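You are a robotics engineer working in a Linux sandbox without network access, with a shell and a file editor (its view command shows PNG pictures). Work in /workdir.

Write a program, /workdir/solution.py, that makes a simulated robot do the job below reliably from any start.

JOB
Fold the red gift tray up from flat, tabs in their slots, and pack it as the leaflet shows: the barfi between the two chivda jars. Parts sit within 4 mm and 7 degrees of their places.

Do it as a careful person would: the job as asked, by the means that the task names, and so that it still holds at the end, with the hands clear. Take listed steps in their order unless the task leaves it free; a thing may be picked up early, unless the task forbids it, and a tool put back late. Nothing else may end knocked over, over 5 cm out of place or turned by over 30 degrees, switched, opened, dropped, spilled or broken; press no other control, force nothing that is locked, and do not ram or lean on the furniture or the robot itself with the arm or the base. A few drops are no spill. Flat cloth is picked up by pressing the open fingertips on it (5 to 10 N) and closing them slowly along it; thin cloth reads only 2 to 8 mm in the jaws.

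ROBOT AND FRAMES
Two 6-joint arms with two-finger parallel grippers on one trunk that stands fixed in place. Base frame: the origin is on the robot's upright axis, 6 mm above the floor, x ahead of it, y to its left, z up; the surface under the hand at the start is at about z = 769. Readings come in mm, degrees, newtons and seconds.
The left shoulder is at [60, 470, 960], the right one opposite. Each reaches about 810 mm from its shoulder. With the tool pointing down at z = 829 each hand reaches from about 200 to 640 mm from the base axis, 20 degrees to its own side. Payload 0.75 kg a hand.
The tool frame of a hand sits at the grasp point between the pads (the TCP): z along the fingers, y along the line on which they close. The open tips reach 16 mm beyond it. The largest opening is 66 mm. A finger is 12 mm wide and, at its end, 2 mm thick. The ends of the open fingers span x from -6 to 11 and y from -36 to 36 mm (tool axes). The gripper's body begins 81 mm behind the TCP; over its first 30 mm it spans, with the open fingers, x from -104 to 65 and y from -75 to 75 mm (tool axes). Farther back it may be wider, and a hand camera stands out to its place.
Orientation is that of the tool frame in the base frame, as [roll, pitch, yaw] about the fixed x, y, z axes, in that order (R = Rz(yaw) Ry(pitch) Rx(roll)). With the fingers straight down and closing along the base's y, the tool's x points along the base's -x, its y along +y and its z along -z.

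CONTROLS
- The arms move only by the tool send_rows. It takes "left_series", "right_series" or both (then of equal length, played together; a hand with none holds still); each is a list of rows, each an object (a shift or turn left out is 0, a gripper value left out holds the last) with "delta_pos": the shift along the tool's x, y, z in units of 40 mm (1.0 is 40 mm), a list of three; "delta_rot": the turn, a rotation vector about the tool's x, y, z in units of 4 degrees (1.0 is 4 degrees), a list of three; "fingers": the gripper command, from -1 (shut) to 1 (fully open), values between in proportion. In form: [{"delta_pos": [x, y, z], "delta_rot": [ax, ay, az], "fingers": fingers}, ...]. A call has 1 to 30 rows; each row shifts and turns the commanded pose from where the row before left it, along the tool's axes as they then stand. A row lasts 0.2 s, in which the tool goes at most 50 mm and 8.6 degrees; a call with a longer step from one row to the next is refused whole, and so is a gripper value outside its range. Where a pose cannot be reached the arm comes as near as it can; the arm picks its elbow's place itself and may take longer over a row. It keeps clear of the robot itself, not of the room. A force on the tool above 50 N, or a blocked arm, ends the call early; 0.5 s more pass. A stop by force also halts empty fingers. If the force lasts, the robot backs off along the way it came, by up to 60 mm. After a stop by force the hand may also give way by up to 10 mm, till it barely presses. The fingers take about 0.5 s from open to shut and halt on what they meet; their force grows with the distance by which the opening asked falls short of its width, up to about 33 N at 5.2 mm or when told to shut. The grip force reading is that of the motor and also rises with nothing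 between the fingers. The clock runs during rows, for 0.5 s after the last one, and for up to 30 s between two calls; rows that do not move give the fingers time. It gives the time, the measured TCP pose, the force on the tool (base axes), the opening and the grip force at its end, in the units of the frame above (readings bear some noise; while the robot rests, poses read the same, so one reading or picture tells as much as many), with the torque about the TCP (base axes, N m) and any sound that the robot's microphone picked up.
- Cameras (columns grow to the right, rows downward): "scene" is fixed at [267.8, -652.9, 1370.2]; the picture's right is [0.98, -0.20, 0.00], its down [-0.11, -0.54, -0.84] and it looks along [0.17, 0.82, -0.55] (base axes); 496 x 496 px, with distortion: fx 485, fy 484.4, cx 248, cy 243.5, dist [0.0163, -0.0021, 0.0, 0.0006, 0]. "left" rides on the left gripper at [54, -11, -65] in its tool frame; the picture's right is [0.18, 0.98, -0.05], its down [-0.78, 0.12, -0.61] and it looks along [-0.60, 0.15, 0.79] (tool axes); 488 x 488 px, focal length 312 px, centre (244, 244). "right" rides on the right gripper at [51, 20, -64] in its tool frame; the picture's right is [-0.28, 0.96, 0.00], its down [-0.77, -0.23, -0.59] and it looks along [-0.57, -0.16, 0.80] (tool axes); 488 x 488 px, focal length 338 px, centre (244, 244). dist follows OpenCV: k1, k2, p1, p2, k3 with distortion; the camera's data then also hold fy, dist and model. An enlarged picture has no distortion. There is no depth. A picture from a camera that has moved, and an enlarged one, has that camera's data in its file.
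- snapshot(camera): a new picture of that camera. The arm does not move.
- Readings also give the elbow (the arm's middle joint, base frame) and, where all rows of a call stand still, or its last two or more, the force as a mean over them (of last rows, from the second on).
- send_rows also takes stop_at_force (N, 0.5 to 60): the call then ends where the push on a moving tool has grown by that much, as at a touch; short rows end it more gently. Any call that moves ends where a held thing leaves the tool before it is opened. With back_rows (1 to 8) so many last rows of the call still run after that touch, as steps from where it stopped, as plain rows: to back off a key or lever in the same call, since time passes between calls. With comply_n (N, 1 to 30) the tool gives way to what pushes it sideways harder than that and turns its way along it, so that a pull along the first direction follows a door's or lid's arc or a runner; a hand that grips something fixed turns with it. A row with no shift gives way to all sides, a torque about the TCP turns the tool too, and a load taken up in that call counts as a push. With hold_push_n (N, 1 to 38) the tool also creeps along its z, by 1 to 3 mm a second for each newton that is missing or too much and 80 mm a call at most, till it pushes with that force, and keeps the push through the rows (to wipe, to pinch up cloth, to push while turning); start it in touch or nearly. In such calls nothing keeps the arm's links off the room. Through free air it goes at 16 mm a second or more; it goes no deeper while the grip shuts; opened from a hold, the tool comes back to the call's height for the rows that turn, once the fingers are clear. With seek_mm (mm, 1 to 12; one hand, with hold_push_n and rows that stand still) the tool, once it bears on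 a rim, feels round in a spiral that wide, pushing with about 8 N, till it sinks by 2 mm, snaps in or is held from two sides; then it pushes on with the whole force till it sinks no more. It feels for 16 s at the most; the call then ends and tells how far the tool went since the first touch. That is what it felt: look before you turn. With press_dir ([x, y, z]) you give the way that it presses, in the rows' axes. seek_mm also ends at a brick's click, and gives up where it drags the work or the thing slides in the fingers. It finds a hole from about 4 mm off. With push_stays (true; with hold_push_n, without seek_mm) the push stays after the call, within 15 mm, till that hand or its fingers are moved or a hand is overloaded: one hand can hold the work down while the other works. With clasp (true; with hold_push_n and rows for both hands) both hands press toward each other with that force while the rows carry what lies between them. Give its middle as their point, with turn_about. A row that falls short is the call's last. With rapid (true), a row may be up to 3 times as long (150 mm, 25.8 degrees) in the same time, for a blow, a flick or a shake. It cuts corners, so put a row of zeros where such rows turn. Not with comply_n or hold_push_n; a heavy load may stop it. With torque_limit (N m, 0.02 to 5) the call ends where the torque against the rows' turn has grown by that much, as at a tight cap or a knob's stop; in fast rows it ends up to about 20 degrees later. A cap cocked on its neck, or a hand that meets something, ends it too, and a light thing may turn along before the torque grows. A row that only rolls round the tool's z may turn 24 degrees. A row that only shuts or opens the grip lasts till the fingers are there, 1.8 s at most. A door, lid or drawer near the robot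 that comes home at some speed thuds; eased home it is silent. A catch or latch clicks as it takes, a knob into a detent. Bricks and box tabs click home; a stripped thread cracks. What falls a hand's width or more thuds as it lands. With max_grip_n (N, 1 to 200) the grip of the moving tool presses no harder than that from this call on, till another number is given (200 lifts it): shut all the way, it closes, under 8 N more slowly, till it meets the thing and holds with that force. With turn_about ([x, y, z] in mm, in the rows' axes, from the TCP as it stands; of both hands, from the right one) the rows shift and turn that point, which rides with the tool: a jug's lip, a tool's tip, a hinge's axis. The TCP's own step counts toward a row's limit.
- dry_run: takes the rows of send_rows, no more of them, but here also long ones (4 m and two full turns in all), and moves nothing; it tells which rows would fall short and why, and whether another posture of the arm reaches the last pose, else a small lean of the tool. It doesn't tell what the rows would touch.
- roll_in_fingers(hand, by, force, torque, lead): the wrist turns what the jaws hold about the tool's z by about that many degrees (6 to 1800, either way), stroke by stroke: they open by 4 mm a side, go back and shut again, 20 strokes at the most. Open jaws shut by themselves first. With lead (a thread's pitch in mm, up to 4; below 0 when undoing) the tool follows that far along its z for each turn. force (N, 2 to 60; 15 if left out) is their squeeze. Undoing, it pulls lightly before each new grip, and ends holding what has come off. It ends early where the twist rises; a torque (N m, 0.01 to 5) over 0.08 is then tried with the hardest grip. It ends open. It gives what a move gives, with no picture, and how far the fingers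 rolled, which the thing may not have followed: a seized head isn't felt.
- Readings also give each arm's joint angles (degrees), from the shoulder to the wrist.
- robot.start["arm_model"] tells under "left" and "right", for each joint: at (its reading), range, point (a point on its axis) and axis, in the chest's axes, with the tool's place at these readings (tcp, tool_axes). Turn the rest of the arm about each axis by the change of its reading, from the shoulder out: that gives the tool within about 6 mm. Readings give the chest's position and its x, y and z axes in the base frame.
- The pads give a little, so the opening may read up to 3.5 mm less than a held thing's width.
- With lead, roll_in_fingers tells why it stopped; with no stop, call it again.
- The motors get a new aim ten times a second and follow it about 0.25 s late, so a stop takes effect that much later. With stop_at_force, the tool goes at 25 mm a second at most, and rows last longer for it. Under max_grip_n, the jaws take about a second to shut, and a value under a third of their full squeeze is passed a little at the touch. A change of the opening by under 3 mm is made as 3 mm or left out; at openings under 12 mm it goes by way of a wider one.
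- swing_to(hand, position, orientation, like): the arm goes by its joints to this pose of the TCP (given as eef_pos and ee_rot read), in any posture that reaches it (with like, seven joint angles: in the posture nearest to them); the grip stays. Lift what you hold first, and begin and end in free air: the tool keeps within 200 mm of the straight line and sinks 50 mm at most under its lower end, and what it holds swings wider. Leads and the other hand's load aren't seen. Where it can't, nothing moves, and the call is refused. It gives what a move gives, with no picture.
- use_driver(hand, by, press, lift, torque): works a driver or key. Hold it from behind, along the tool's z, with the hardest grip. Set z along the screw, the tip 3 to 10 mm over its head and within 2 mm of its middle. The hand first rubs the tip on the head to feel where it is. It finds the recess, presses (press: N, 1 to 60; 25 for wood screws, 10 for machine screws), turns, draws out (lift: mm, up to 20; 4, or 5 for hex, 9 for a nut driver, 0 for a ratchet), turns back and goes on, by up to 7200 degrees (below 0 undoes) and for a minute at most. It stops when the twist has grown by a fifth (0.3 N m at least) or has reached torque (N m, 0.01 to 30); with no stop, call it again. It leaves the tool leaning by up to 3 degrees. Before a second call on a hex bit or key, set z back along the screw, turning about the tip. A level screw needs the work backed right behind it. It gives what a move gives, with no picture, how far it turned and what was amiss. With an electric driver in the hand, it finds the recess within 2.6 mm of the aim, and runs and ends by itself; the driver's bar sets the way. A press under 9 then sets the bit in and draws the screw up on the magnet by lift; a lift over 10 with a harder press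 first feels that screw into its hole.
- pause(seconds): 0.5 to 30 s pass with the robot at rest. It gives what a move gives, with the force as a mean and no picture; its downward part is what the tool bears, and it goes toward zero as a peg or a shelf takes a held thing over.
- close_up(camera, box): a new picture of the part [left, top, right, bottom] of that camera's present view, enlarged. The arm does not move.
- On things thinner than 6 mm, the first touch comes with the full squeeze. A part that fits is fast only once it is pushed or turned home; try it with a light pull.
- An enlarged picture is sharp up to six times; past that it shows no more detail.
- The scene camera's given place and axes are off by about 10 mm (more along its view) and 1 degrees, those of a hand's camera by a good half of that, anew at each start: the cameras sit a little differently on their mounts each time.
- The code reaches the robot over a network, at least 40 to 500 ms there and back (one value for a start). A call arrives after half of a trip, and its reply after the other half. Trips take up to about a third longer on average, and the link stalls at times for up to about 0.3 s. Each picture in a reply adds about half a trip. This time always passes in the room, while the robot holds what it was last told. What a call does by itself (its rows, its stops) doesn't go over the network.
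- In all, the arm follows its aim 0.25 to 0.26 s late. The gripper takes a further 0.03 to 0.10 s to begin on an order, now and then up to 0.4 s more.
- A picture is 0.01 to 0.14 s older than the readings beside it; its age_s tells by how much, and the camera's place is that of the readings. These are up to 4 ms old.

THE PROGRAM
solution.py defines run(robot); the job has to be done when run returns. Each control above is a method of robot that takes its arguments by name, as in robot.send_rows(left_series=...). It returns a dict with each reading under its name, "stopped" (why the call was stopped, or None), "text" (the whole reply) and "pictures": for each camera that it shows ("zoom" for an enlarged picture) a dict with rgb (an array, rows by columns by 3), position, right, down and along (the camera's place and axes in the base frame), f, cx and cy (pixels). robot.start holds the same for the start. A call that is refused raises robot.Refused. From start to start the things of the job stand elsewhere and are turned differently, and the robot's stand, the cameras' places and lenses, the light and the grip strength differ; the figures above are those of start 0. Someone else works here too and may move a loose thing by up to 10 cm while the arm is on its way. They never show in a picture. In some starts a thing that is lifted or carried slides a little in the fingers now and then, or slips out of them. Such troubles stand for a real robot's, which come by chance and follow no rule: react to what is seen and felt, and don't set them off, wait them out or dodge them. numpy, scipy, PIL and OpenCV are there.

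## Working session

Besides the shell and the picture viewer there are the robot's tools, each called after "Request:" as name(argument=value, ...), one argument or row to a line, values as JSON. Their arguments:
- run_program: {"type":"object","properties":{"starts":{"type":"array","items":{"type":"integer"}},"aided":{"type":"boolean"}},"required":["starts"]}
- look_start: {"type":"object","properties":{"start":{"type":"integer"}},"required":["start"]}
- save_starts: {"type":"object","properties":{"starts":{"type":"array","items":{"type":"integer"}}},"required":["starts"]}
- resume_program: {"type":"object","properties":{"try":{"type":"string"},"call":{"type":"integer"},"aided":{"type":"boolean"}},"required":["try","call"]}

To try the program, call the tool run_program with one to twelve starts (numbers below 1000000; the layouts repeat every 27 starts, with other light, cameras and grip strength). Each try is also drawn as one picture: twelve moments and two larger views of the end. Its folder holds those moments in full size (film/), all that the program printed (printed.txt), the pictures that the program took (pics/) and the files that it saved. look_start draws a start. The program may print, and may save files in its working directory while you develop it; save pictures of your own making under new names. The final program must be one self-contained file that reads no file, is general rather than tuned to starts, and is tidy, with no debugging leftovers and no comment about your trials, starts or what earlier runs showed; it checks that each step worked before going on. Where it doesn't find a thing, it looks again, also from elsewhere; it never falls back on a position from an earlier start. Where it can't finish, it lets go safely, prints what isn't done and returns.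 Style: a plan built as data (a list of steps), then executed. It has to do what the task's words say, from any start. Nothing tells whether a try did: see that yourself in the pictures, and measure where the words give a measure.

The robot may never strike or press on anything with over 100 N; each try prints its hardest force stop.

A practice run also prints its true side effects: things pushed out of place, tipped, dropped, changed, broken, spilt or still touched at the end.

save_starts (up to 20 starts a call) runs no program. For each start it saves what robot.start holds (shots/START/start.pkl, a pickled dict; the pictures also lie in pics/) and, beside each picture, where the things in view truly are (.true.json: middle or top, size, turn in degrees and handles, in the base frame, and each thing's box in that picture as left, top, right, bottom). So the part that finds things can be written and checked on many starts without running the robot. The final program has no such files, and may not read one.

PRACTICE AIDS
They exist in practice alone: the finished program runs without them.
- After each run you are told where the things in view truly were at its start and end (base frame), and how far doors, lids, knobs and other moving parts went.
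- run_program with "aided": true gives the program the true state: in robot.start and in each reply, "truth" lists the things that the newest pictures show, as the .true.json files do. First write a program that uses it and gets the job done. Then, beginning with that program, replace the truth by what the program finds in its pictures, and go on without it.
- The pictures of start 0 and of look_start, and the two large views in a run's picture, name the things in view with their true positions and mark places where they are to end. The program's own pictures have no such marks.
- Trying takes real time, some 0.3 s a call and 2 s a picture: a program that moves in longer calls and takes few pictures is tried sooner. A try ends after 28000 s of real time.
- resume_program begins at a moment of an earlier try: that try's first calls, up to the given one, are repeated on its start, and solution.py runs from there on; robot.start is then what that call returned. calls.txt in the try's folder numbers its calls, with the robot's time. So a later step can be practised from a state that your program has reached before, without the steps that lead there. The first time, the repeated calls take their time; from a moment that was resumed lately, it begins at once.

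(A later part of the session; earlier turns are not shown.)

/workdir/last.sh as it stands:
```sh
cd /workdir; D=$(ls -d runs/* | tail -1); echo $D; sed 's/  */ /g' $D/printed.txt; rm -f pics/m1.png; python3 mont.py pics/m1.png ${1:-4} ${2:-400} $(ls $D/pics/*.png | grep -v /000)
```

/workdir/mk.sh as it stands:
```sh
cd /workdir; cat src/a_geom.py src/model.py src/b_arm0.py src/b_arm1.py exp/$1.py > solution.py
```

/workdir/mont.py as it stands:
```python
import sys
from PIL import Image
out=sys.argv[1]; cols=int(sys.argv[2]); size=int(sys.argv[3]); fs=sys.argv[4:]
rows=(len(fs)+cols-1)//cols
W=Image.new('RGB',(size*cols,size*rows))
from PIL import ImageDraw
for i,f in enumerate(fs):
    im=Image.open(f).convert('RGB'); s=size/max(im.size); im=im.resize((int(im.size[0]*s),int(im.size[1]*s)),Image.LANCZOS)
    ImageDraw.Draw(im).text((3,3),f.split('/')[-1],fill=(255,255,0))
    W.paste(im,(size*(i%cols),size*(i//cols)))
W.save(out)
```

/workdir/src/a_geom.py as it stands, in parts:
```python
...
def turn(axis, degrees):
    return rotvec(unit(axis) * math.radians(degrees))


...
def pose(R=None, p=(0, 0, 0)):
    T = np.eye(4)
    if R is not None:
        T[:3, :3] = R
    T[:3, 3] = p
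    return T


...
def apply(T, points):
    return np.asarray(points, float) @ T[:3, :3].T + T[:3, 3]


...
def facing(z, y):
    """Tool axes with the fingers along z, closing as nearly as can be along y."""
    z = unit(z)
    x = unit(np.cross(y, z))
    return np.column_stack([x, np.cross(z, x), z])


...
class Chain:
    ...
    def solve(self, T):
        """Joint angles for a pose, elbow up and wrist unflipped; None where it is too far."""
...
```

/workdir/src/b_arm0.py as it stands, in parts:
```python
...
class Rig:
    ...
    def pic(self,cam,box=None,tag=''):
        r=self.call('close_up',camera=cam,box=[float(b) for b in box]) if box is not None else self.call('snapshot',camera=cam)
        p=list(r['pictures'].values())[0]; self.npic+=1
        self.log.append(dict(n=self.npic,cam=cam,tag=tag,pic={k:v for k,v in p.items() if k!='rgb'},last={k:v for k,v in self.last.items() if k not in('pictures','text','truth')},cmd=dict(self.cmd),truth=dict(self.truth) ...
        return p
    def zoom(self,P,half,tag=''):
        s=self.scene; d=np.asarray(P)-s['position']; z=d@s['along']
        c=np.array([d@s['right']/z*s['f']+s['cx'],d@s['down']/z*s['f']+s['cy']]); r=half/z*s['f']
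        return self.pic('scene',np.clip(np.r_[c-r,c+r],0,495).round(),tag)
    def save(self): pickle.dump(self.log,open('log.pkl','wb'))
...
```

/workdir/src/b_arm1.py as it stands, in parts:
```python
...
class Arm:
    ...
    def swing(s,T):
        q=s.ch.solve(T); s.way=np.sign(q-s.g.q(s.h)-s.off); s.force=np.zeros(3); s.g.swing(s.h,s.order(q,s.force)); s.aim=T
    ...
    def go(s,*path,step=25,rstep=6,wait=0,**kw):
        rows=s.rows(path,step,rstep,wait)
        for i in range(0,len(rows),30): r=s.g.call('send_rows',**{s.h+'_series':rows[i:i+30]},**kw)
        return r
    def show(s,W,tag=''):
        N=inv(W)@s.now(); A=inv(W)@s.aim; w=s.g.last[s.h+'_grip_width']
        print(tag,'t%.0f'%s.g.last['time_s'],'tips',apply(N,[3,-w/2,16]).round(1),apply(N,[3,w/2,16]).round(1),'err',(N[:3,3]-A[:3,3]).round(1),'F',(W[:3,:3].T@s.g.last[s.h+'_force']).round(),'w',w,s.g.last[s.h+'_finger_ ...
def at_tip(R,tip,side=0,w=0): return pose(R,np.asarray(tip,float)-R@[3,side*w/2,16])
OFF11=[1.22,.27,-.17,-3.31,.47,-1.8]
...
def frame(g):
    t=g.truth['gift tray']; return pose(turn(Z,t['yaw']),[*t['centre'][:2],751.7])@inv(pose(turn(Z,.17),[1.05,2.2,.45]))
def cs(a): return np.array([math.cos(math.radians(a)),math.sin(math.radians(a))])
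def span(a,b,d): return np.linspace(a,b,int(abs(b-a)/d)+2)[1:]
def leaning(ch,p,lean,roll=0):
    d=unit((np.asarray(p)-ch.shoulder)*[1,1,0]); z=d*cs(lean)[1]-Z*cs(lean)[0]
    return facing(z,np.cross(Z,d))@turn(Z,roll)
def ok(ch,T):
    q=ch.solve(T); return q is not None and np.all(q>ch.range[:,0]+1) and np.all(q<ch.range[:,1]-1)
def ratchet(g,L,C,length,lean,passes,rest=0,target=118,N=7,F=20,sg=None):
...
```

```bash
cd /workdir && sh last.sh 3 496
```

```text
runs/015_start11
down t117 tips [ 2. -12.7 2.6] [ 1.8 52.7 0.1] err [ 1.9 -2.2 -0.5] F [-1. -0. 24.] w 65.5 0.1 | [398 154 753] y-89 t0 bw=6 fw=50
shut t119 tips [ 1.8 -9.7 3. ] [ 1.9 33.2 1.2] err [ 1.8 -6. -0.3] F [ 2. 2. 17.] w 43.0 2.8 | [395 154 753] y-89 t0 bw=6 fw=54
lean 55 t124 tips [6. 6.9 5.5] [6. 8.7 7.9] err [ 5.5 -4.1 -13.2] F [ 5. 9. 11.] w 3.0 9.1 | [387 156 754] y-89 t1 bw=6 fw=135 lfe=-2 rfe=-2
back t128 tips [ 1.7 -3. 3. ] [ 1.4 62.9 0.4] err [ 1.6 -2.9 -0.2] F [-4. -5. 9.] w 66.0 0.0 | [398 151 753] y-89 t0 bw=6 fw=71 lfe=-1 rfe=-1
shut t131 tips [1.3 1.8 2.8] [ 1.4 28.9 1.9] err [ 1.2 -2.3 -0. ] F [ 2. 2. 24.] w 27.1 0.0 | [392 151 753] y-90 t0 bw=6 fw=71 lfe=-1 rfe=-1
more t133 tips [1. 4.2 3.2] [ 1. 12.5 2.9] err [ 1. -0.2 0.3] F [ 5. 5. 21.] w 8.3 0.2 | [390 151 753] y-90 t0 bw=6 fw=78 lfe=-1 rfe=-1
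tight t134 tips [1.1 7. 2.6] [1.1 9.2 2.6] err [ 0.9 3.7 -0.2] F [ 6. 7. 23.] w 2.2 20.8 | [390 150 753] y-90 t0 bw=6 fw=89 lfe=-1 rfe=-1
lean 45 t138 tips [-3.8 -9.9 3.4] [-3.7 -1.5 11.1] err [-4. -5.9 4.1] F [ 2. 8. 28.] w 11.4 19.9 | [406 145 753] y-90 t0 bw=6 fw=116 lfe=-1 rfe=-1
back t143 tips [ 2.6 -2.7 3.5] [ 1.8 63.3 1.1] err [ 2.1 -2.6 0.5] F [-4. -6. 6.] w 66.0 0.0 | [399 152 753] y-90 t0 bw=6 fw=71 lfe=-1 rfe=-1
up t145 tips [ -2.1 -1.5 111.2] [ -2.3 64.5 108.8] err [-2.2 -1.4 1.2] F [-1. 0. -4.] w 66.0 0.0 | [396 153 753] y-90 t0 bw=6 fw=71 lfe=-1 rfe=-1
down t152 tips [-2.1 -2.3 2.1] [-2.1 63.5 -0.9] err [-2.1 -2.2 -1.2] F [-5. -8. 22.] w 65.8 0.1 | [396 153 753] y-90 t0 bw=6 fw=71 lfe=-1 rfe=-1
shut t154 tips [-2.2 -0.4 2.7] [-2.3 61.4 0.3] err [-2.3 0.9 -0.5] F [ 5. 9. 10.] w 61.9 6.2 | [396 153 753] y-90 t0 bw=7 fw=71 lfe=-1 rfe=-1
lean 55 t158 tips [-0.8 -2.4 3.9] [-3.2 32.7 52. ] err [-2. -2.4 -0. ] F [-1. -2. 25.] w 59.6 6.8 | [394 152 753] y-89 t0 bw=62 fw=71 lfe=-1 rfe=-1
back t162 tips [-0.1 -2.4 2.1] [-0.1 63.2 -0.9] err [-0.1 -2.4 -1.2] F [ -5. -10. 19.] w 65.6 0.1 | [394 153 753] y-89 t0 bw=28 fw=71 lfe=-1 rfe=-1
shut t164 tips [-1. 0.2 2.4] [-1.6 51.6 0.6] err [-1.4 0.6 -0.6] F [ 6. 10. 8.] w 51.4 8.4 | [396 153 753] y-90 t0 bw=28 fw=70 lfe=-1 rfe=-1
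lean 55 t168 tips [-0.5 -2.5 3.5] [-2.6 26.4 43.2] err [-1.6 -2.5 -0.4] F [-0. -1. 26.] w 49.1 7.7 | [395 153 753] y-89 t0 bw=85 fw=70 lfe=-1 rfe=-1
back t172 tips [ 1.5 -0.9 2.9] [ 1.5 65. 0.1] err [ 1.4 -0.8 -0.3] F [-4. -9. 20.] w 66.0 0.1 | [395 153 753] y-89 t0 bw=40 fw=70 lfe=-1 rfe=-1
shut t175 tips [-0.6 0.7 2.3] [-1.1 36.2 0.8] err [-0.9 -2.2 -0.7] F [1. 3. 9.] w 35.5 4.2 | [397 155 753] y-89 t0 bw=49 fw=70 lfe=-1 rfe=-1
more t177 tips [-0.6 2. 2.5] [-0.8 19.9 1.7] err [-0.8 -1.7 -0.5] F [ 4. 7. 12.] w 17.9 2.9 | [399 156 753] y-89 t0 bw=67 fw=70 lfe=-1 rfe=-1
more t180 tips [-1. 2.6 3. ] [-1. 5.7 2.9] err [-1.1 0.2 0.1] F [5. 8. 8.] w 3.1 8.0 | [399 156 753] y-90 t0 bw=81 fw=70 lfe=-1 rfe=-1
tight t181 tips [-1.9 0.9 3. ] [-2. 3.7 2.9] err [-2. 0.8 0. ] F [ 6. 10. 8.] w 2.8 19.1 | [398 157 753] y-90 t0 bw=82 fw=70 lfe=-1 rfe=-1
lean 50 t185 tips [-2. -4.4 3.2] [-2.2 8.1 18.1] err [-2.1 1.1 6.7] F [-6. -4. 39.] w 19.4 20.0 | [394 157 753] y-89 t0 bw=116 fw=70 lfe=-1 rfe=-1
back t190 tips [ 0.5 -2.8 2.6] [ 0.6 63. -0.4] err [ 0.5 -2.7 -0.8] F [-3. -7. 19.] w 65.9 0.0 | [395 155 753] y-89 t0 bw=60 fw=70 lfe=-1 rfe=-1
up t192 tips [ 0.1 2.3 112.5] [ -0.5 68.2 110.4] err [-0.3 2.3 2.6] F [ 1. 1. -5.] w 66.0 0.0 | [396 155 753] y-89 t0 bw=60 fw=70 lfe=-1 rfe=-1
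 
```

```bash
cd /workdir && cat >> src/b_arm1.py <<'E'
def ear(g,L,W,su,sv,r=25,end=118,F=18,N=8):
    S=np.array([su,sv]); H=np.array([104.9,69]); A=H+r*cs(-end)-1.5*cs(90-end)
    def P(sg,a,w,F=0,z=3,out=0,wc=None):
        e=np.r_[S*cs(a),0]; R=turn(np.cross(e,Z),3)@facing(-Z,sg*e)
        return (W@at_tip(R,[*(S*(A+[0,out])),z],-sg,w),w if wc is None else wc,[0,0,-F])
    sg=min((s for s in (1,-1) if all(ok(L.ch,P(s,a,40)[0]) for a in (55,15,-30))),key=lambda s:abs(L.ch.solve(P(s,15,40)[0])[5]))
    L.swing(P(sg,50,66,z=110,out=14)[0])
    L.go(P(sg,50,66,z=25,out=14),P(sg,50,66,z=8),step=12,max_grip_n=N); L.go(P(sg,50,66),P(sg,50,66,F),step=3); L.show(W,'down')
    for ph in (-20,10,40,70,95,end-6):
        d=H+(r+8*(1-max(ph,0)/end))*cs(-ph)+1.5*cs(90-ph)-A; a=math.degrees(math.atan2(d[1],d[0])); w=min(66,np.linalg.norm(d))
        L.go(P(sg,a,w,F,wc=w if ph<100 else 0),step=3,wait=1); L.show(W,'ph %d'%ph)
    g.pic('left')
    L.go(P(sg,a+10,40,F),P(sg,a+25,66,F),step=4); L.show(W,'open')
    L.go(P(sg,a+25,66,z=10),P(sg,a+25,66,z=110),step=15); L.show(W,'up')
E
cat > exp/e11.py <<'E'
def run(robot):
    g=Rig(robot); g.pic('scene')
    L=Arm(g,'left',OFF11)
    ear(g,L,frame(g),-1,-1); g.pic('scene')
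    ear(g,L,frame(g),-1,1); g.pic('scene')
    ratchet(g,L,frame(g)@pose(turn(Z,90),[-178.2,0,0]),61,45,1); g.pic('scene')
    g.save(); print(' '*2500)
E
sh mk.sh e11; tail -1 runs/015_start11/calls.txt | cut -c1-200
```

```text
85 192.2 s snapshot
```

Request:
resume_program(
  try="015_start11",
  call=85,
  aided=true,
)

```text
start 11: the program ran to its end; ended at 250 s after 36 calls; force stops 0; side effects: none; picture: runs/016_start11/film.png
truly, at the start (base frame, mm): gift tray middle [406.0, 153.0, 753.0], turned -93.0 degrees; barfi pack middle [543.0, -216.0, 777.0], turned -152.0 degrees; chivda jar middle [364.0, -210.0, 787.0], turned 124.0 degrees; chivda jar middle [440.0, -227.0, 787.0], turned -78.0 degrees; snack board middle [441.0, -240.0, 757.0], turned -86.0 degrees; gift tray front wall middle [305.0, 157.0, 753.0], turned to 0.0 degrees (shut 90.0, open 0.0); gift tray right front ear middle [301.0, 21.0, 753.0], turned to 0.0 degrees (shut 90.0, open 0.0); gift tray right outer wall middle [400.0, 13.0, 753.0], turned to 0.0 degrees (shut 90.0, open 0.0); gift tray right inner wall middle [397.0, -56.0, 753.0], turned to 0.0 degrees (shut 90.0, open 0.0); gift tray right wall top middle [398.0, -22.0, 753.0], turned to 0.0 degrees (shut 90.0, open 0.0); gift tray left front ear middle [313.0, 293.0, 753.0], turned to 0.0 degrees (shut 90.0, open 0.0); gift tray back wall middle [506.0, 148.0, 753.0], turned to 0.0 degrees (shut 90.0, open 0.0); gift tray right back ear middle [499.0, 12.0, 753.0], turned to 0.0 degrees (shut 90.0, open 0.0); gift tray left outer wall middle [412.0, 292.0, 753.0], turned to 0.0 degrees (shut 90.0, open 0.0); gift tray left wall top middle [414.0, 327.0, 753.0], turned to 0.0 degrees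 (shut 90.0, open 0.0); gift tray left inner wall middle [415.0, 362.0, 753.0], turned to 0.0 degrees (shut 90.0, open 0.0)
truly, at the end (base frame, mm): gift tray middle [415.0, 130.0, 753.0], turned -73.0 degrees; barfi pack middle [543.0, -216.0, 777.0], turned -152.0 degrees; chivda jar middle [364.0, -210.0, 787.0], turned 124.0 degrees; chivda jar middle [440.0, -227.0, 787.0], turned -78.0 degrees; gift tray left inner wall middle [355.0, 330.0, 762.0], turned to 15.7 degrees (shut 90.0, open 0.0); gift tray left wall top middle [365.0, 298.0, 753.0], turned to -0.5 degrees (shut 90.0, open 0.0); gift tray left back ear middle [439.0, 267.0, 792.0], turned to 51.3 degrees (shut 90.0, open 0.0); gift tray left front ear middle [328.0, 231.0, 791.0], turned to 57.8 degrees (shut 90.0, open 0.0); gift tray left outer wall middle [375.0, 264.0, 753.0], turned to -0.0 degrees (shut 90.0, open 0.0); gift tray back wall middle [496.0, 154.0, 781.0], turned to 60.7 degrees (shut 90.0, open 0.0); gift tray front wall middle [339.0, 108.0, 783.0], turned to 71.0 degrees (shut 90.0, open 0.0); snack board middle [441.0, -240.0, 757.0], turned -86.0 degrees; gift tray right back ear middle [534.0, 24.0, 780.0], turned to -0.1 degrees (shut 90.0, open 0.0); gift tray right front ear middle [377.0, -23.0, 782.0], turned to -1.0 degrees (shut 90.0, open 0.0); gift tray right outer wall middle [454.0, -4.0, 754.0], turned to 0.2 degrees (shut 90.0, open 0.0); gift tray right wall top middle [464.0, -38.0, 754.0], turned to 0.0 degrees (shut 90.0, open 0.0)
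truly, parts that move: gift tray front wall turns from 90 (shut) to 0 (open) degrees: 0 at the start, 0 to 135.3 on the way, 71 at the end; gift tray right front ear turns from 90 (shut) to 0 (open) degrees: 0 at the start, -1 to 0 on the way, -1 at the end; gift tray right outer wall turns from 90 (shut) to 0 (open) degrees: 0 at the start, 0 to 0.3 on the way, 0.2 at the end; gift tray right inner wall turns from 90 (shut) to 0 (open) degrees: 0 at the start, -0.1 to 0 on the way, -0 at the end; gift tray right wall top turns from 90 (shut) to 0 (open) degrees: 0 at the start, -0.1 to 0 on the way, 0 at the end; gift tray left front ear turns from 90 (shut) to 0 (open) degrees: 0 at the start, -2.9 to 111.3 on the way, 57.8 at the end; gift tray back wall turns from 90 (shut) to 0 (open) degrees: 0 at the start, 0 to 116.8 on the way, 60.7 at the end; gift tray right back ear turns from 90 (shut) to 0 (open) degrees: 0 at the start, -0.2 to 0 on the way, -0.1 at the end
```

```bash
cd /workdir && sh last.sh 3 496
```

```text
runs/016_start11
down t199 tips [-91.4 -45.6 2.8] [-133.9 -95.4 5.9] err [ 0.4 2.3 -0.4] F [-2. -6. 18.] w 65.5 0.1 | [398 153 753] y-90 t0 bw=60 fw=70 lfe=1
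ph -20 t201 tips [-92.6 -46.4 3.3] [-136.6 -81.3 6.4] err [-1. 0.9 0.4] F [-4. -7. 19.] w 56.3 0.1 | [397 154 753] y-90 t0 bw=60 fw=82 lfe=11
ph 10 t202 tips [-93.5 -46.3 3.2] [-139.2 -64.2 6.2] err [-1.9 1.1 0.4] F [-5. -7. 18.] w 49.2 0.0 | [397 154 753] y-90 t0 bw=60 fw=90 lfe=26
ph 40 t204 tips [-94.7 -45.8 3. ] [-131. -49.4 5.2] err [-2.4 1.6 0.1] F [-5. -5. 19.] w 36.5 0.1 | [395 154 753] y-91 t0 bw=60 fw=87 lfe=54
ph 70 t205 tips [-95.1 -45. 3.4] [-118.6 -40.8 4.8] err [-2.9 2.5 0.4] F [-7. -6. 22.] w 23.9 0.0 | [393 153 753] y-92 t0 bw=60 fw=82 lfe=78
ph 95 t207 tips [-95.6 -44.4 3.4] [-108.8 -39. 4.1] err [-4.3 3.4 0.4] F [-7. -5. 23.] w 14.3 0.1 | [393 153 753] y-92 t0 bw=60 fw=78 lfe=93
ph 112 t209 tips [-95.6 -42.9 3.4] [-97.7 -41.7 3.5] err [-2.4 3.9 0.3] F [-7. -8. 21.] w 2.4 8.0 | [390 151 753] y-95 t0 bw=60 fw=77 lfe=111
open t211 tips [-86.9 -50.8 3.2] [-152.7 -46.1 6.3] err [ 4.8 -3.2 0. ] F [6. 2. 6.] w 66.0 1.4 | [394 146 753] y-89 t0 bw=60 fw=71 lfe=58
up t214 tips [-94. -45.5 111.2] [-159.6 -41.1 114.6] err [-2.1 1.9 1.1] F [ 1. 0. -5.] w 65.8 0.1 | [394 149 753] y-89 t0 bw=60 fw=71 lfe=58
down t220 tips [-94.1 46.9 2.5] [-136.2 97. 6.1] err [-2.1 -1. -0.4] F [-1. 3. 21.] w 65.5 0.0 | [390 145 753] y-88 t0 bw=60 fw=71 lfe=58 rfe=-1
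ph -20 t221 tips [-94.1 46.5 3.2] [-137.6 80.4 6. ] err [-2.3 -1.2 0.2] F [-1. 1. 7.] w 55.2 0.2 | [400 141 753] y-82 t0 bw=68 fw=71 lbe=10 lfe=58 rfe=-1
ph 10 t222 tips [-94.7 46.6 2.9] [-140.6 63.9 5.6] err [-3.2 -1. -0. ] F [1. 6. 8.] w 49.2 0.0 | [417 135 753] y-72 t0 bw=76 fw=71 lbe=14 lfe=58 rfe=-1
ph 40 t224 tips [-94.7 46. 3.3] [-131.9 48.9 5.2] err [-2.9 -1.6 0.3] F [1. 5. 8.] w 37.4 0.0 | [428 134 753] y-66 t0 bw=79 fw=71 lbe=34 lfe=58 rfe=-1
ph 70 t226 tips [-93.6 47.4 2.4] [-118.6 42.4 3.9] err [-2.2 -0.3 -0.5] F [-6. -8. 20.] w 25.6 0.0 | [442 132 753] y-60 t0 bw=78 fw=71 lbe=56 lfe=57 rfe=-1
ph 95 t227 tips [-93.7 47.1 2.4] [-105.1 42.2 3.2] err [-1.4 -0.3 -0.6] F [-4. -4. 19.] w 12.5 0.2 | [443 132 753] y-60 t0 bw=74 fw=71 lbe=81 lfe=57 rfe=-1
ph 112 t229 tips [-94.9 46.8 3.1] [-97.1 45.5 3.2] err [-1.7 -0. -0. ] F [-5. -7. 20.] w 2.6 21.9 | [433 130 753] y-65 t0 bw=73 fw=71 lbe=98 lfe=57 rfe=-1
open t232 tips [-89.3 46.9 2.6] [-154.8 42.1 5.6] err [ 2.6 -0.8 -0.6] F [6. 6. 6.] w 65.8 0.5 | [414 127 753] y-75 t0 bw=60 fw=71 lbe=51 lfe=57 rfe=-1
up t234 tips [-93.8 48.4 110.9] [-159.1 43.4 114.1] err [-1.8 0.6 0.8] F [ 1. 0. -6.] w 65.6 0.0 | [413 129 753] y-75 t0 bw=60 fw=71 lbe=51 lfe=57 rfe=-1
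down t239 tips [0.4 1.5 3. ] [ 0.4 66.6 0.6] err [ 0.5 1.6 -0.1] F [-3. 2. 21.] w 65.2 0.0 | [413 129 753] y-75 t0 bw=60 fw=71 lbe=51 lfe=57 rfe=-1
shut t241 tips [0.8 1.2 3.1] [ 0.6 60.6 1.5] err [0.7 1.9 0.3] F [-7. 9. 25.] w 59.4 8.6 | [414 129 753] y-74 t0 bw=60 fw=71 lbe=51 lfe=57 rfe=-1
lean 45 t244 tips [0.9 0.5 4. ] [ 0.4 42.4 44.5] err [0.8 0.7 0.4] F [-3. 9. 26.] w 58.3 5.2 | [416 129 753] y-74 t0 bw=60 fw=71 lbe=51 lfe=57 liw=45 rfe=-1
back t248 tips [0.6 0.9 3. ] [ 0.5 66.8 0.6] err [ 0.5 0.9 -0.1] F [ 5. -4. 8.] w 66.0 0.2 | [416 129 753] y-74 t0 bw=60 fw=71 lbe=51 lfe=57 liw=15 rfe=-1
up t250 tips [ 1.8 1.8 111.4] [ 1.2 67.7 109.1] err [1.4 1.8 1.4] F [ 0. 0. -5.] w 66.0 0.1 | [415 130 753] y-73 t0 bw=60 fw=71 lbe=51 lfe=57 liw=15 rfe=-1
 
```

View /workdir/pics/m1.png

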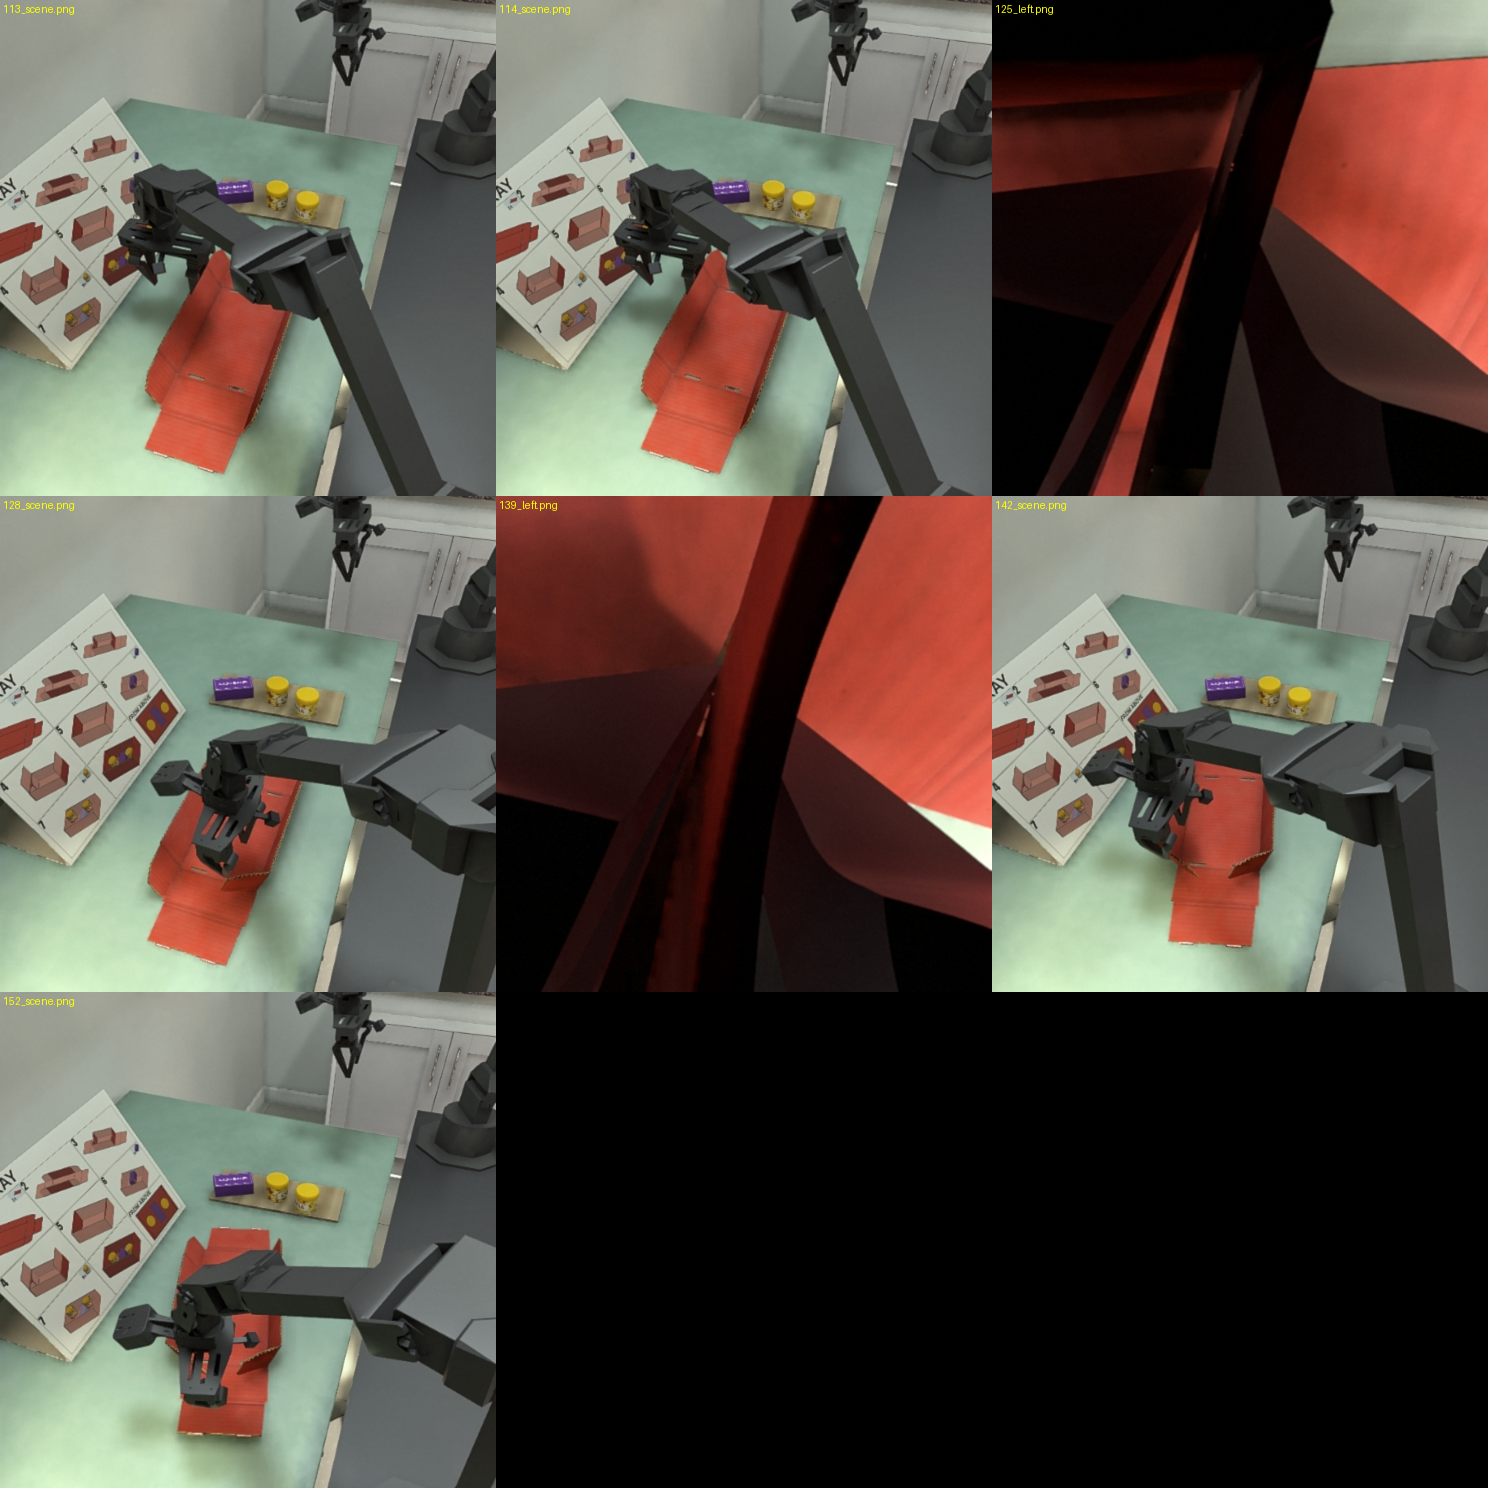

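```bash
cd /workdir && cat >> src/b_arm1.py <<'E'
def flap(h1,h2,h3,r,n=0):
    return np.array([108.3,1.5])+63*cs(h1)+7*cs(h1+h2)+r*cs(h1+h2+h3)+n*cs(h1+h2+h3-90)
E
cat > exp/e12.py <<'E'
def run(robot):
    g=Rig(robot); g.scene=g.pic('scene'); W=frame(g)
    L=Arm(g,'left',OFF11); R=Arm(g,'right',[0]*6)
    def P(tip,al=0,yaw=0,w=66,F=(0,0),wc=None):
        e=turn(Z,yaw)@-X
        return (W@at_tip(turn(Y,al)@facing(-Z,e),[-tip[0],0,tip[1]],1,w),w if wc is None else wc,W[:3,:3]@[-F[0],0,F[1]])
    print([L.ch.solve(P((60,60),0,y)[0])[5] for y in (0,90,180,-90)])
    L.swing(P((260,100),-30)[0])
    p=apply(W,[85,0,3]); Q=leaning(R.ch,p,30)
    R.swing(at_tip(Q,p+[0,0,100])); R.go((at_tip(Q,p+[0,0,20]),60),step=12); R.go((at_tip(Q,p+[0,0,8]),60),(at_tip(Q,p+[0,0,8]),60,[0,0,-20]),step=4); R.show(W,'R')
    g.pic('scene')
    L.go(P((260,5),-30),P((226,5),-30),step=10); L.show(W,'in'); t0=0
    for t in (20,40,60,75,90):
        L.go(*[P(flap(a,.2*a,15+.2*a,45,6),-30+a/3) for a in span(t0,t,4)]); t0=t; L.show(W,t)
    g.zoom(apply(W,[-80,0,40]),130); p0=141; g.pic('scene')
    for ps in (160,180,200):
        L.go(*[P(flap(92,(a-90)*.4,(a-90)*.6,45,1),F=3*cs(a+90)) for a in span(p0,ps,5)]); p0=ps; L.show(W,ps)
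    g.zoom(apply(W,[-80,0,40]),130); g.pic('left'); g.pic('scene')
    a=200; sg=1 if abs(L.ch.solve(P((60,60),0,90)[0])[5])<90 else -1
    L.go(*[P(flap(92,(a-90)*.4,(a-90)*.6,45,1),y/180*25,sg*y,F=3*cs(a+90)) for y in span(0,180,7)],rstep=8); L.show(W,'turned')
    for ps in (215,230,245):
        L.go(*[P(flap(92,(a-90)*.45,(a-90)*.55,48,1),25*(245-a)/45,180,F=5*cs(a+90)) for a in span(p0,ps,5)]); p0=ps; L.show(W,ps)
    g.zoom(apply(W,[-80,0,40]),130); g.pic('left'); g.pic('scene')
    g.save(); print(' '*2500)
E
sh mk.sh e12; tail -1 runs/016_start11/calls.txt | cut -c1-200
```

```text
121 250.0 s snapshot
```

Request:
resume_program(
  try="016_start11",
  call=121,
  aided=true,
)

```text
start 11: the program ran to its end; ended at 286 s after 27 calls; force stops 0; side effects: gift is still touched; gift right side is still touched; gift left inner is still touched; picture: runs/017_start11/film.png
truly, at the start (base frame, mm): gift tray middle [406.0, 153.0, 753.0], turned -93.0 degrees; barfi pack middle [543.0, -216.0, 777.0], turned -152.0 degrees; chivda jar middle [364.0, -210.0, 787.0], turned 124.0 degrees; chivda jar middle [440.0, -227.0, 787.0], turned -78.0 degrees; snack board middle [441.0, -240.0, 757.0], turned -86.0 degrees; gift tray front wall middle [305.0, 157.0, 753.0], turned to 0.0 degrees (shut 90.0, open 0.0); gift tray right front ear middle [301.0, 21.0, 753.0], turned to 0.0 degrees (shut 90.0, open 0.0); gift tray right outer wall middle [400.0, 13.0, 753.0], turned to 0.0 degrees (shut 90.0, open 0.0); gift tray right inner wall middle [397.0, -56.0, 753.0], turned to 0.0 degrees (shut 90.0, open 0.0); gift tray right wall top middle [398.0, -22.0, 753.0], turned to 0.0 degrees (shut 90.0, open 0.0); gift tray left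 front ear middle [313.0, 293.0, 753.0], turned to 0.0 degrees (shut 90.0, open 0.0); gift tray back wall middle [506.0, 148.0, 753.0], turned to 0.0 degrees (shut 90.0, open 0.0); gift tray right back ear middle [499.0, 12.0, 753.0], turned to 0.0 degrees (shut 90.0, open 0.0); gift tray left outer wall middle [412.0, 292.0, 753.0], turned to 0.0 degrees (shut 90.0, open 0.0); gift tray left wall top middle [414.0, 327.0, 753.0], turned to 0.0 degrees (shut 90.0, open 0.0); gift tray left inner wall middle [415.0, 362.0, 753.0], turned to 0.0 degrees (shut 90.0, open 0.0)
truly, at the end (base frame, mm): gift tray middle [426.0, 153.0, 753.0], turned -96.0 degrees; barfi pack middle [543.0, -216.0, 777.0], turned -152.0 degrees; chivda jar middle [364.0, -210.0, 787.0], turned 124.0 degrees; chivda jar middle [440.0, -227.0, 787.0], turned -78.0 degrees; gift tray right outer wall middle [411.0, 14.0, 753.0], turned to 0.0 degrees (shut 90.0, open 0.0); gift tray left inner wall middle [435.0, 234.0, 842.0], turned to 46.6 degrees (shut 90.0, open 0.0); gift tray right wall top middle [407.0, -20.0, 753.0], turned to 0.4 degrees (shut 90.0, open 0.0); gift tray left wall top middle [437.0, 259.0, 820.0], turned to 6.1 degrees (shut 90.0, open 0.0); gift tray right front ear middle [328.0, 27.0, 780.0], turned to -0.8 degrees (shut 90.0, open 0.0); gift tray right back ear middle [496.0, 9.0, 779.0], turned to -0.1 degrees (shut 90.0, open 0.0); gift tray left outer wall middle [438.0, 260.0, 785.0], turned to 91.0 degrees (shut 90.0, open 0.0); gift tray left back ear middle [495.0, 248.0, 796.0], turned to 95.6 degrees (shut 90.0, open 0.0); gift tray right inner wall middle [403.0, -55.0, 754.0], turned to 0.1 degrees (shut 90.0, open 0.0); gift tray left front ear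 middle [382.0, 261.0, 795.0], turned to 94.2 degrees (shut 90.0, open 0.0); gift tray back wall middle [511.0, 144.0, 780.0], turned to 58.0 degrees (shut 90.0, open 0.0); gift tray front wall middle [343.0, 162.0, 782.0], turned to 62.8 degrees (shut 90.0, open 0.0)
truly, parts that move: gift tray front wall turns from 90 (shut) to 0 (open) degrees: 0 at the start, 0 to 90.8 on the way, 62.8 at the end; gift tray right front ear turns from 90 (shut) to 0 (open) degrees: 0 at the start, -1 to 0 on the way, -0.8 at the end; gift tray right outer wall turns from 90 (shut) to 0 (open) degrees: 0 at the start, 0 to 0.6 on the way, 0 at the end; gift tray right inner wall turns from 90 (shut) to 0 (open) degrees: 0 at the start, 0 to 0.2 on the way, 0.1 at the end; gift tray right wall top turns from 90 (shut) to 0 (open) degrees: 0 at the start, 0 to 0.4 on the way, 0.4 at the end; gift tray left front ear turns from 90 (shut) to 0 (open) degrees: 0 at the start, -1 to 122.7 on the way, 94.2 at the end; gift tray back wall turns from 90 (shut) to 0 (open) degrees: 0 at the start, 0 to 79.3 on the way, 58 at the end; gift tray right back ear turns from 90 (shut) to 0 (open) degrees: 0 at the start, -0.1 to 0 on the way, -0.1 at the end
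```

```bash
cd /workdir && sed -i 's#grep -v /000)#grep -v /000 | grep -v "${3:-zzz}")#' last.sh && sh last.sh 3 496 scene
```

```text
runs/017_start11
[np.float64(58.81082791602899), np.float64(143.21559680528247), np.float64(-125.26171632744348), np.float64(-29.12406316774365)]
R t258 tips [107.6 16.2 11.7] [ 61.5 -20.4 11. ] err [-0.6 -2.1 0.4] F [-1. -0. 17.] w 58.8 0.1 | [415 130 753] y-73 t0 bw=60 fw=71 lbe=51 lfe=57 liw=15 rfe=-1
in t262 tips [-170.9 2.9 36.8] [-228.3 2.6 4.1] err [-2.1 2.6 -1. ] F [-6. -4. 3.] w 66.0 0.1 | [415 130 753] y-73 t0 bw=60 fw=71 lbe=51 lfe=57 liw=16 rfe=-1
20 t264 tips [-150.1 1.7 78. ] [-210.7 1.8 51.8] err [ 0.2 1.8 -0.4] F [-2. 1. -7.] w 66.0 0.1 | [415 130 755] y-73 t1 bw=60 fw=71 lbe=51 lfe=57 liw=28 rfe=-1
40 t266 tips [-120.4 1.3 104.9] [-183.8 0.9 86.3] err [-2.1 1.2 -1.6] F [-6. -5. -0.] w 66.0 0.0 | [415 130 755] y-73 t1 bw=60 fw=70 lbe=51 lfe=57 liw=31 rfe=-1
60 t268 tips [-78. 1. 118.5] [-143. 0.7 107.4] err [-2.1 0.9 -0.9] F [-9. -5. 1.] w 66.0 0.1 | [415 130 754] y-73 t0 bw=54 fw=63 lbe=66 lfe=57 liw=33 rfe=-1
75 t269 tips [-43.3 0.4 116.2] [-109.1 0.4 110.9] err [-1.7 0.4 -0.7] F [-9. -5. 1.] w 66.0 0.0 | [415 130 753] y-73 t0 bw=54 fw=63 lbe=78 lfe=57 liw=35 rfe=-1
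90 t270 tips [-11.8 1.5 104.6] [-77.8 1.1 104.7] err [-2.8 1.2 0.5] F [-9. -6. 1.] w 66.0 0.2 | [415 130 753] y-73 t0 bw=54 fw=63 lbe=93 lfe=57 liw=37 rfe=-1
160 t273 tips [10. 0.6 90.5] [-55.9 0.8 89.6] err [3.9 0.5 4.7] F [-6. -4. 7.] w 66.0 0.1 | [415 130 753] y-73 t0 bw=57 fw=64 lbe=108 lfe=107 liw=49 low=97 lwt=11 rfe=-1
180 t274 tips [17.1 3. 86.2] [-48.9 2.9 84.1] err [ 7.3 2.6 15.8] F [-7. -3. 19.] w 66.0 0.1 | [416 129 753] y-74 t0 bw=58 fw=65 lbe=116 lfe=118 liw=52 low=100 lwt=10 rfe=-1
200 t276 tips [21. 4.5 84.5] [-44.8 4.6 80.6] err [13.1 4. 29.2] F [-7. -5. 32.] w 66.0 0.0 | [418 128 753] y-74 t0 bw=59 fw=64 lbe=120 lfe=122 liw=53 low=102 lwt=11 rfe=-1
STOPPED stopped in row 17 (left hand): the arm was blocked (hand on the other arm); the commanded pose is now the measured one
EXTRA {'stops so far': 1, 'stopped in row 17 (left hand)': 'the arm was blocked (hand on the other arm); the commanded pose is now the measured one'}
turned t281 tips [-66.3 -13.4 83.7] [-67.1 52.4 88.8] err [20.9 21.4 19.6] F [-3. -0. 3.] w 66.0 0.1 | [418 154 753] y-93 t0 bw=58 fw=62 lbe=107 lfe=105 liw=58 low=95 lwt=8
EXTRA {'stops so far': 1}
215 t282 tips [-61.2 -1.7 76.8] [-64.9 62.2 92.9] err [30.1 29.7 35.1] F [ 4. 5. 11.] w 66.0 0.1 | [425 154 753] y-96 t0 bw=58 fw=62 lbe=103 lfe=102 liw=55 low=93 lwt=8
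EXTRA {'stops so far': 1}
230 t284 tips [-57.5 9.5 72.5] [-64.4 69.8 98.4] err [43.2 36.9 49.2] F [ 3. 10. 23.] w 66.0 0.1 | [426 154 753] y-96 t0 bw=58 fw=62 lbe=99 lfe=98 liw=52 low=92 lwt=7
EXTRA {'stops so far': 1}
245 t285 tips [-54. 21.2 71.4] [-65. 76.1 106.3] err [57.5 43.8 63.6] F [-3. 11. 39.] w 66.0 0.1 | [426 153 753] y-96 t0 bw=58 fw=62 lbe=95 lfe=94 liw=46 low=91 lwt=6
 
```

View /workdir/pics/m1.png

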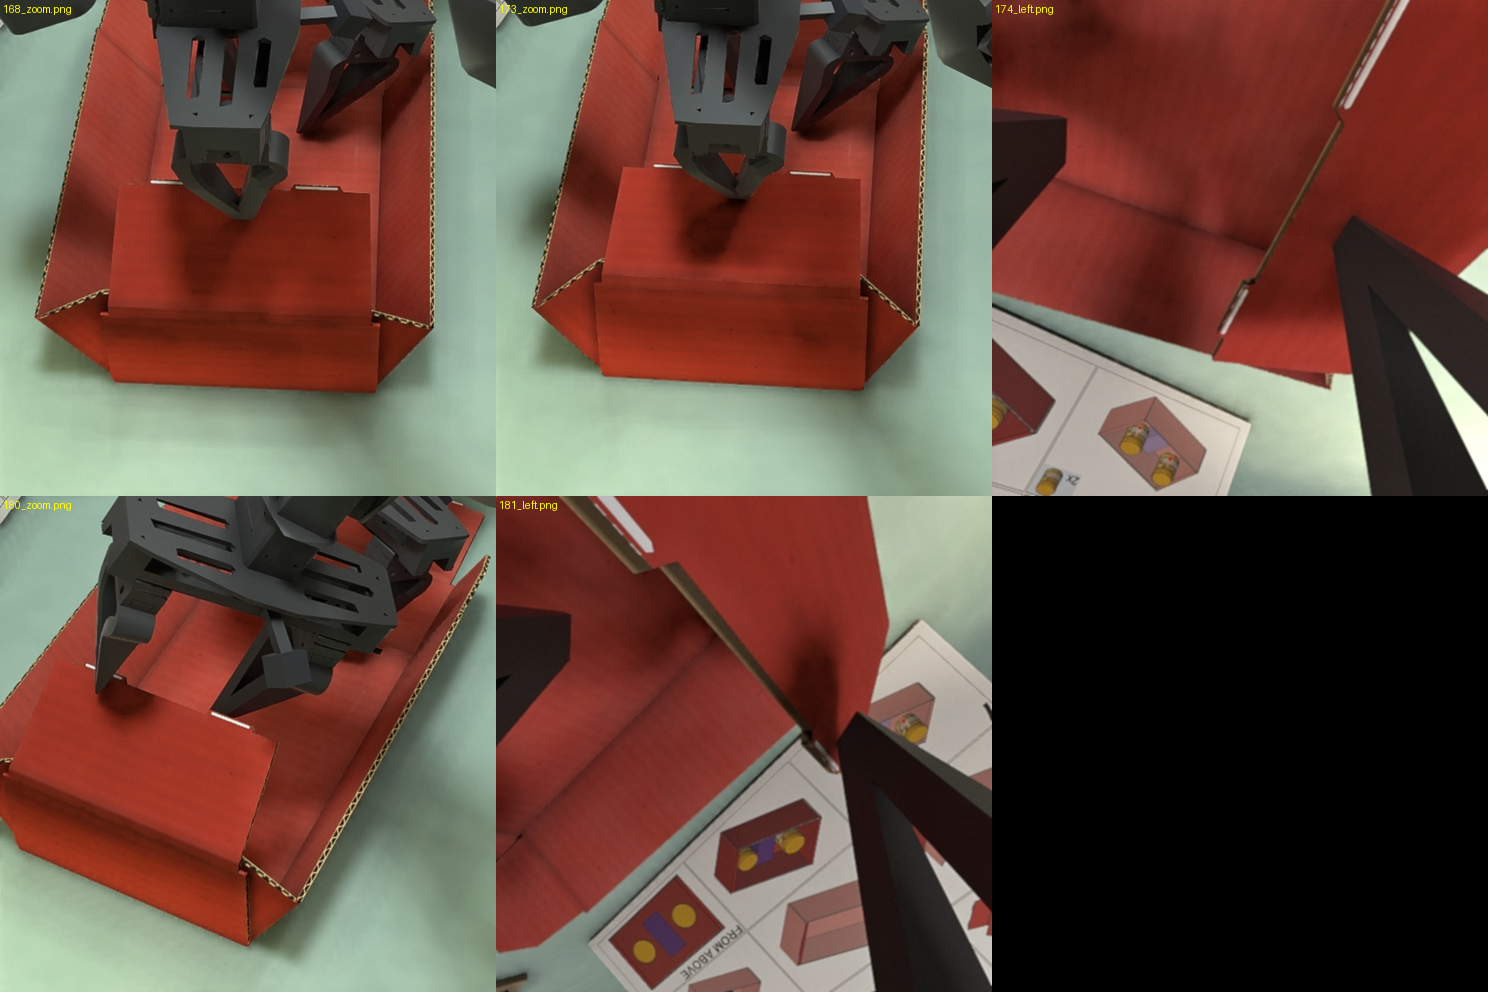

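```bash
cd /workdir && cat >> src/b_arm1.py <<'E'
def overbend(g,L,C,length,rest,end=168,F=22,sg=None):
    if sg is None: sg=min((s for s in (1,-1) if all(ok(L.ch,C@at_tip(turn(X,a)@facing(-Z,s*Y),[0,0,3],-s,60)) for a in (0,15,35))),key=lambda s:abs(L.ch.solve(C@at_tip(facing(-Z,s*Y),[0,0,3]))[5]))
    R0=facing(-Z,sg*Y); a=65-length*cs(rest)[0]; r=.55*a
    def P(al,w,F=0,z=3): return (C@at_tip(turn(X,al)@R0,[0,-a,z],-sg,w),w,[0,0,-F])
    def Q(th,k,F):
        B=r*cs(th)+1.5*cs(th-90)+[0,1.5]; d=B-[-a,3]; al=math.degrees(math.atan2(d[1],d[0]))*(1-k)-5*k; w=np.linalg.norm(d)*(1-k)+66*k
        return (C@at_tip(turn(X,al)@R0,[0,*B],sg,w),w,[0,0,-F])
    L.swing(P(0,66,z=110)[0])
    L.go(P(0,66,z=15),step=14,max_grip_n=25); L.go(P(0,66),P(0,66,F),step=3); L.show(C,'down')
    L.go(Q(124,0,F),step=2,rstep=3); L.show(C,124)
    L.go(*[Q(t,0,F) for t in span(124,138,3)]); L.show(C,138)
    L.go(Q(140,.2,F*.7),Q(143,.5,10),Q(146,1,10),step=3); L.show(C,146)
    L.go(*[Q(t,1,12) for t in span(146,end,3)]); L.show(C,end)
    L.go(Q(end,1,20),wait=2); L.show(C,end); g.zoom(apply(C,[0,-30,20]),200)
    L.go(*[Q(t,1,max(0,t-120)/6) for t in span(end,80,6)]); L.show(C,'back')
    L.go(P(0,66,z=30),P(0,66,z=110),step=15); L.show(C,'up')
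E
cat > exp/e13.py <<'E'
def run(robot):
    g=Rig(robot); g.scene=g.pic('scene')
    L=Arm(g,'left',OFF11)
    overbend(g,L,frame(g)@pose(turn(Z,180),[0,-69,0]),63,71); g.pic('scene')
    overbend(g,L,frame(g)@pose(None,[0,69,0]),63,61); g.pic('scene')
    g.save(); print(' '*2500)
E
sh mk.sh e13
```

```text
(no output)
```

Request:
resume_program(
  try="015_start11",
  call=85,
  aided=true,
)

```text
start 11: the program ran to its end; ended at 239 s after 25 calls; force stops 0; side effects: none; picture: runs/018_start11/film.png
truly, at the start (base frame, mm): gift tray middle [406.0, 153.0, 753.0], turned -93.0 degrees; barfi pack middle [543.0, -216.0, 777.0], turned -152.0 degrees; chivda jar middle [364.0, -210.0, 787.0], turned 124.0 degrees; chivda jar middle [440.0, -227.0, 787.0], turned -78.0 degrees; snack board middle [441.0, -240.0, 757.0], turned -86.0 degrees; gift tray front wall middle [305.0, 157.0, 753.0], turned to 0.0 degrees (shut 90.0, open 0.0); gift tray right front ear middle [301.0, 21.0, 753.0], turned to 0.0 degrees (shut 90.0, open 0.0); gift tray right outer wall middle [400.0, 13.0, 753.0], turned to 0.0 degrees (shut 90.0, open 0.0); gift tray right inner wall middle [397.0, -56.0, 753.0], turned to 0.0 degrees (shut 90.0, open 0.0); gift tray right wall top middle [398.0, -22.0, 753.0], turned to 0.0 degrees (shut 90.0, open 0.0); gift tray left front ear middle [313.0, 293.0, 753.0], turned to 0.0 degrees (shut 90.0, open 0.0); gift tray back wall middle [506.0, 148.0, 753.0], turned to 0.0 degrees (shut 90.0, open 0.0); gift tray right back ear middle [499.0, 12.0, 753.0], turned to 0.0 degrees (shut 90.0, open 0.0); gift tray left outer wall middle [412.0, 292.0, 753.0], turned to 0.0 degrees (shut 90.0, open 0.0);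 gift tray left wall top middle [414.0, 327.0, 753.0], turned to 0.0 degrees (shut 90.0, open 0.0); gift tray left inner wall middle [415.0, 362.0, 753.0], turned to 0.0 degrees (shut 90.0, open 0.0)
truly, at the end (base frame, mm): gift tray middle [383.0, 158.0, 753.0], turned -90.0 degrees; barfi pack middle [543.0, -216.0, 777.0], turned -152.0 degrees; chivda jar middle [364.0, -210.0, 787.0], turned 124.0 degrees; chivda jar middle [440.0, -227.0, 787.0], turned -78.0 degrees; gift tray back wall middle [465.0, 159.0, 783.0], turned to 67.0 degrees (shut 90.0, open 0.0); gift tray right back ear middle [465.0, 23.0, 781.0], turned to -0.1 degrees (shut 90.0, open 0.0); gift tray left back ear middle [463.0, 295.0, 781.0], turned to -0.2 degrees (shut 90.0, open 0.0); gift tray front wall middle [305.0, 158.0, 784.0], turned to 72.9 degrees (shut 90.0, open 0.0); gift tray right outer wall middle [384.0, 18.0, 753.0], turned to 0.0 degrees (shut 90.0, open 0.0); gift tray left outer wall middle [382.0, 298.0, 753.0], turned to 0.0 degrees (shut 90.0, open 0.0); gift tray right wall top middle [385.0, -17.0, 753.0], turned to -0.0 degrees (shut 90.0, open 0.0); gift tray leaflet middle [731.0, 91.0, 883.0], turned -91.0 degrees; gift tray left wall top middle [382.0, 333.0, 753.0], turned to -0.0 degrees (shut 90.0, open 0.0); gift tray left front ear middle [304.0, 294.0, 782.0], turned to -1.0 degrees (shut 90.0, open 0.0); gift tray right inner wall middle [385.0, -51.0, 753.0], turned to -0.0 degrees (shut 90.0, open 0.0); gift tray left inner wall middle [381.0, 367.0, 753.0], turned to -0.0 degrees (shut 90.0, open 0.0)
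truly, parts that move: gift tray front wall turns from 90 (shut) to 0 (open) degrees: 0 at the start, 0 to 132.3 on the way, 72.9 at the end; gift tray right front ear turns from 90 (shut) to 0 (open) degrees: 0 at the start, -1 to 0 on the way, -1 at the end; gift tray right outer wall turns from 90 (shut) to 0 (open) degrees: 0 at the start, 0 to 0.1 on the way, 0 at the end; gift tray right inner wall turns from 90 (shut) to 0 (open) degrees: 0 at the start, 0 to 0 on the way, -0 at the end; gift tray right wall top turns from 90 (shut) to 0 (open) degrees: 0 at the start, 0 to 0 on the way, -0 at the end; gift tray left front ear turns from 90 (shut) to 0 (open) degrees: 0 at the start, -1 to 0 on the way, -1 at the end; gift tray back wall turns from 90 (shut) to 0 (open) degrees: 0 at the start, 0 to 122.3 on the way, 67 at the end; gift tray right back ear turns from 90 (shut) to 0 (open) degrees: 0 at the start, -0.1 to 0 on the way, -0.1 at the end
```

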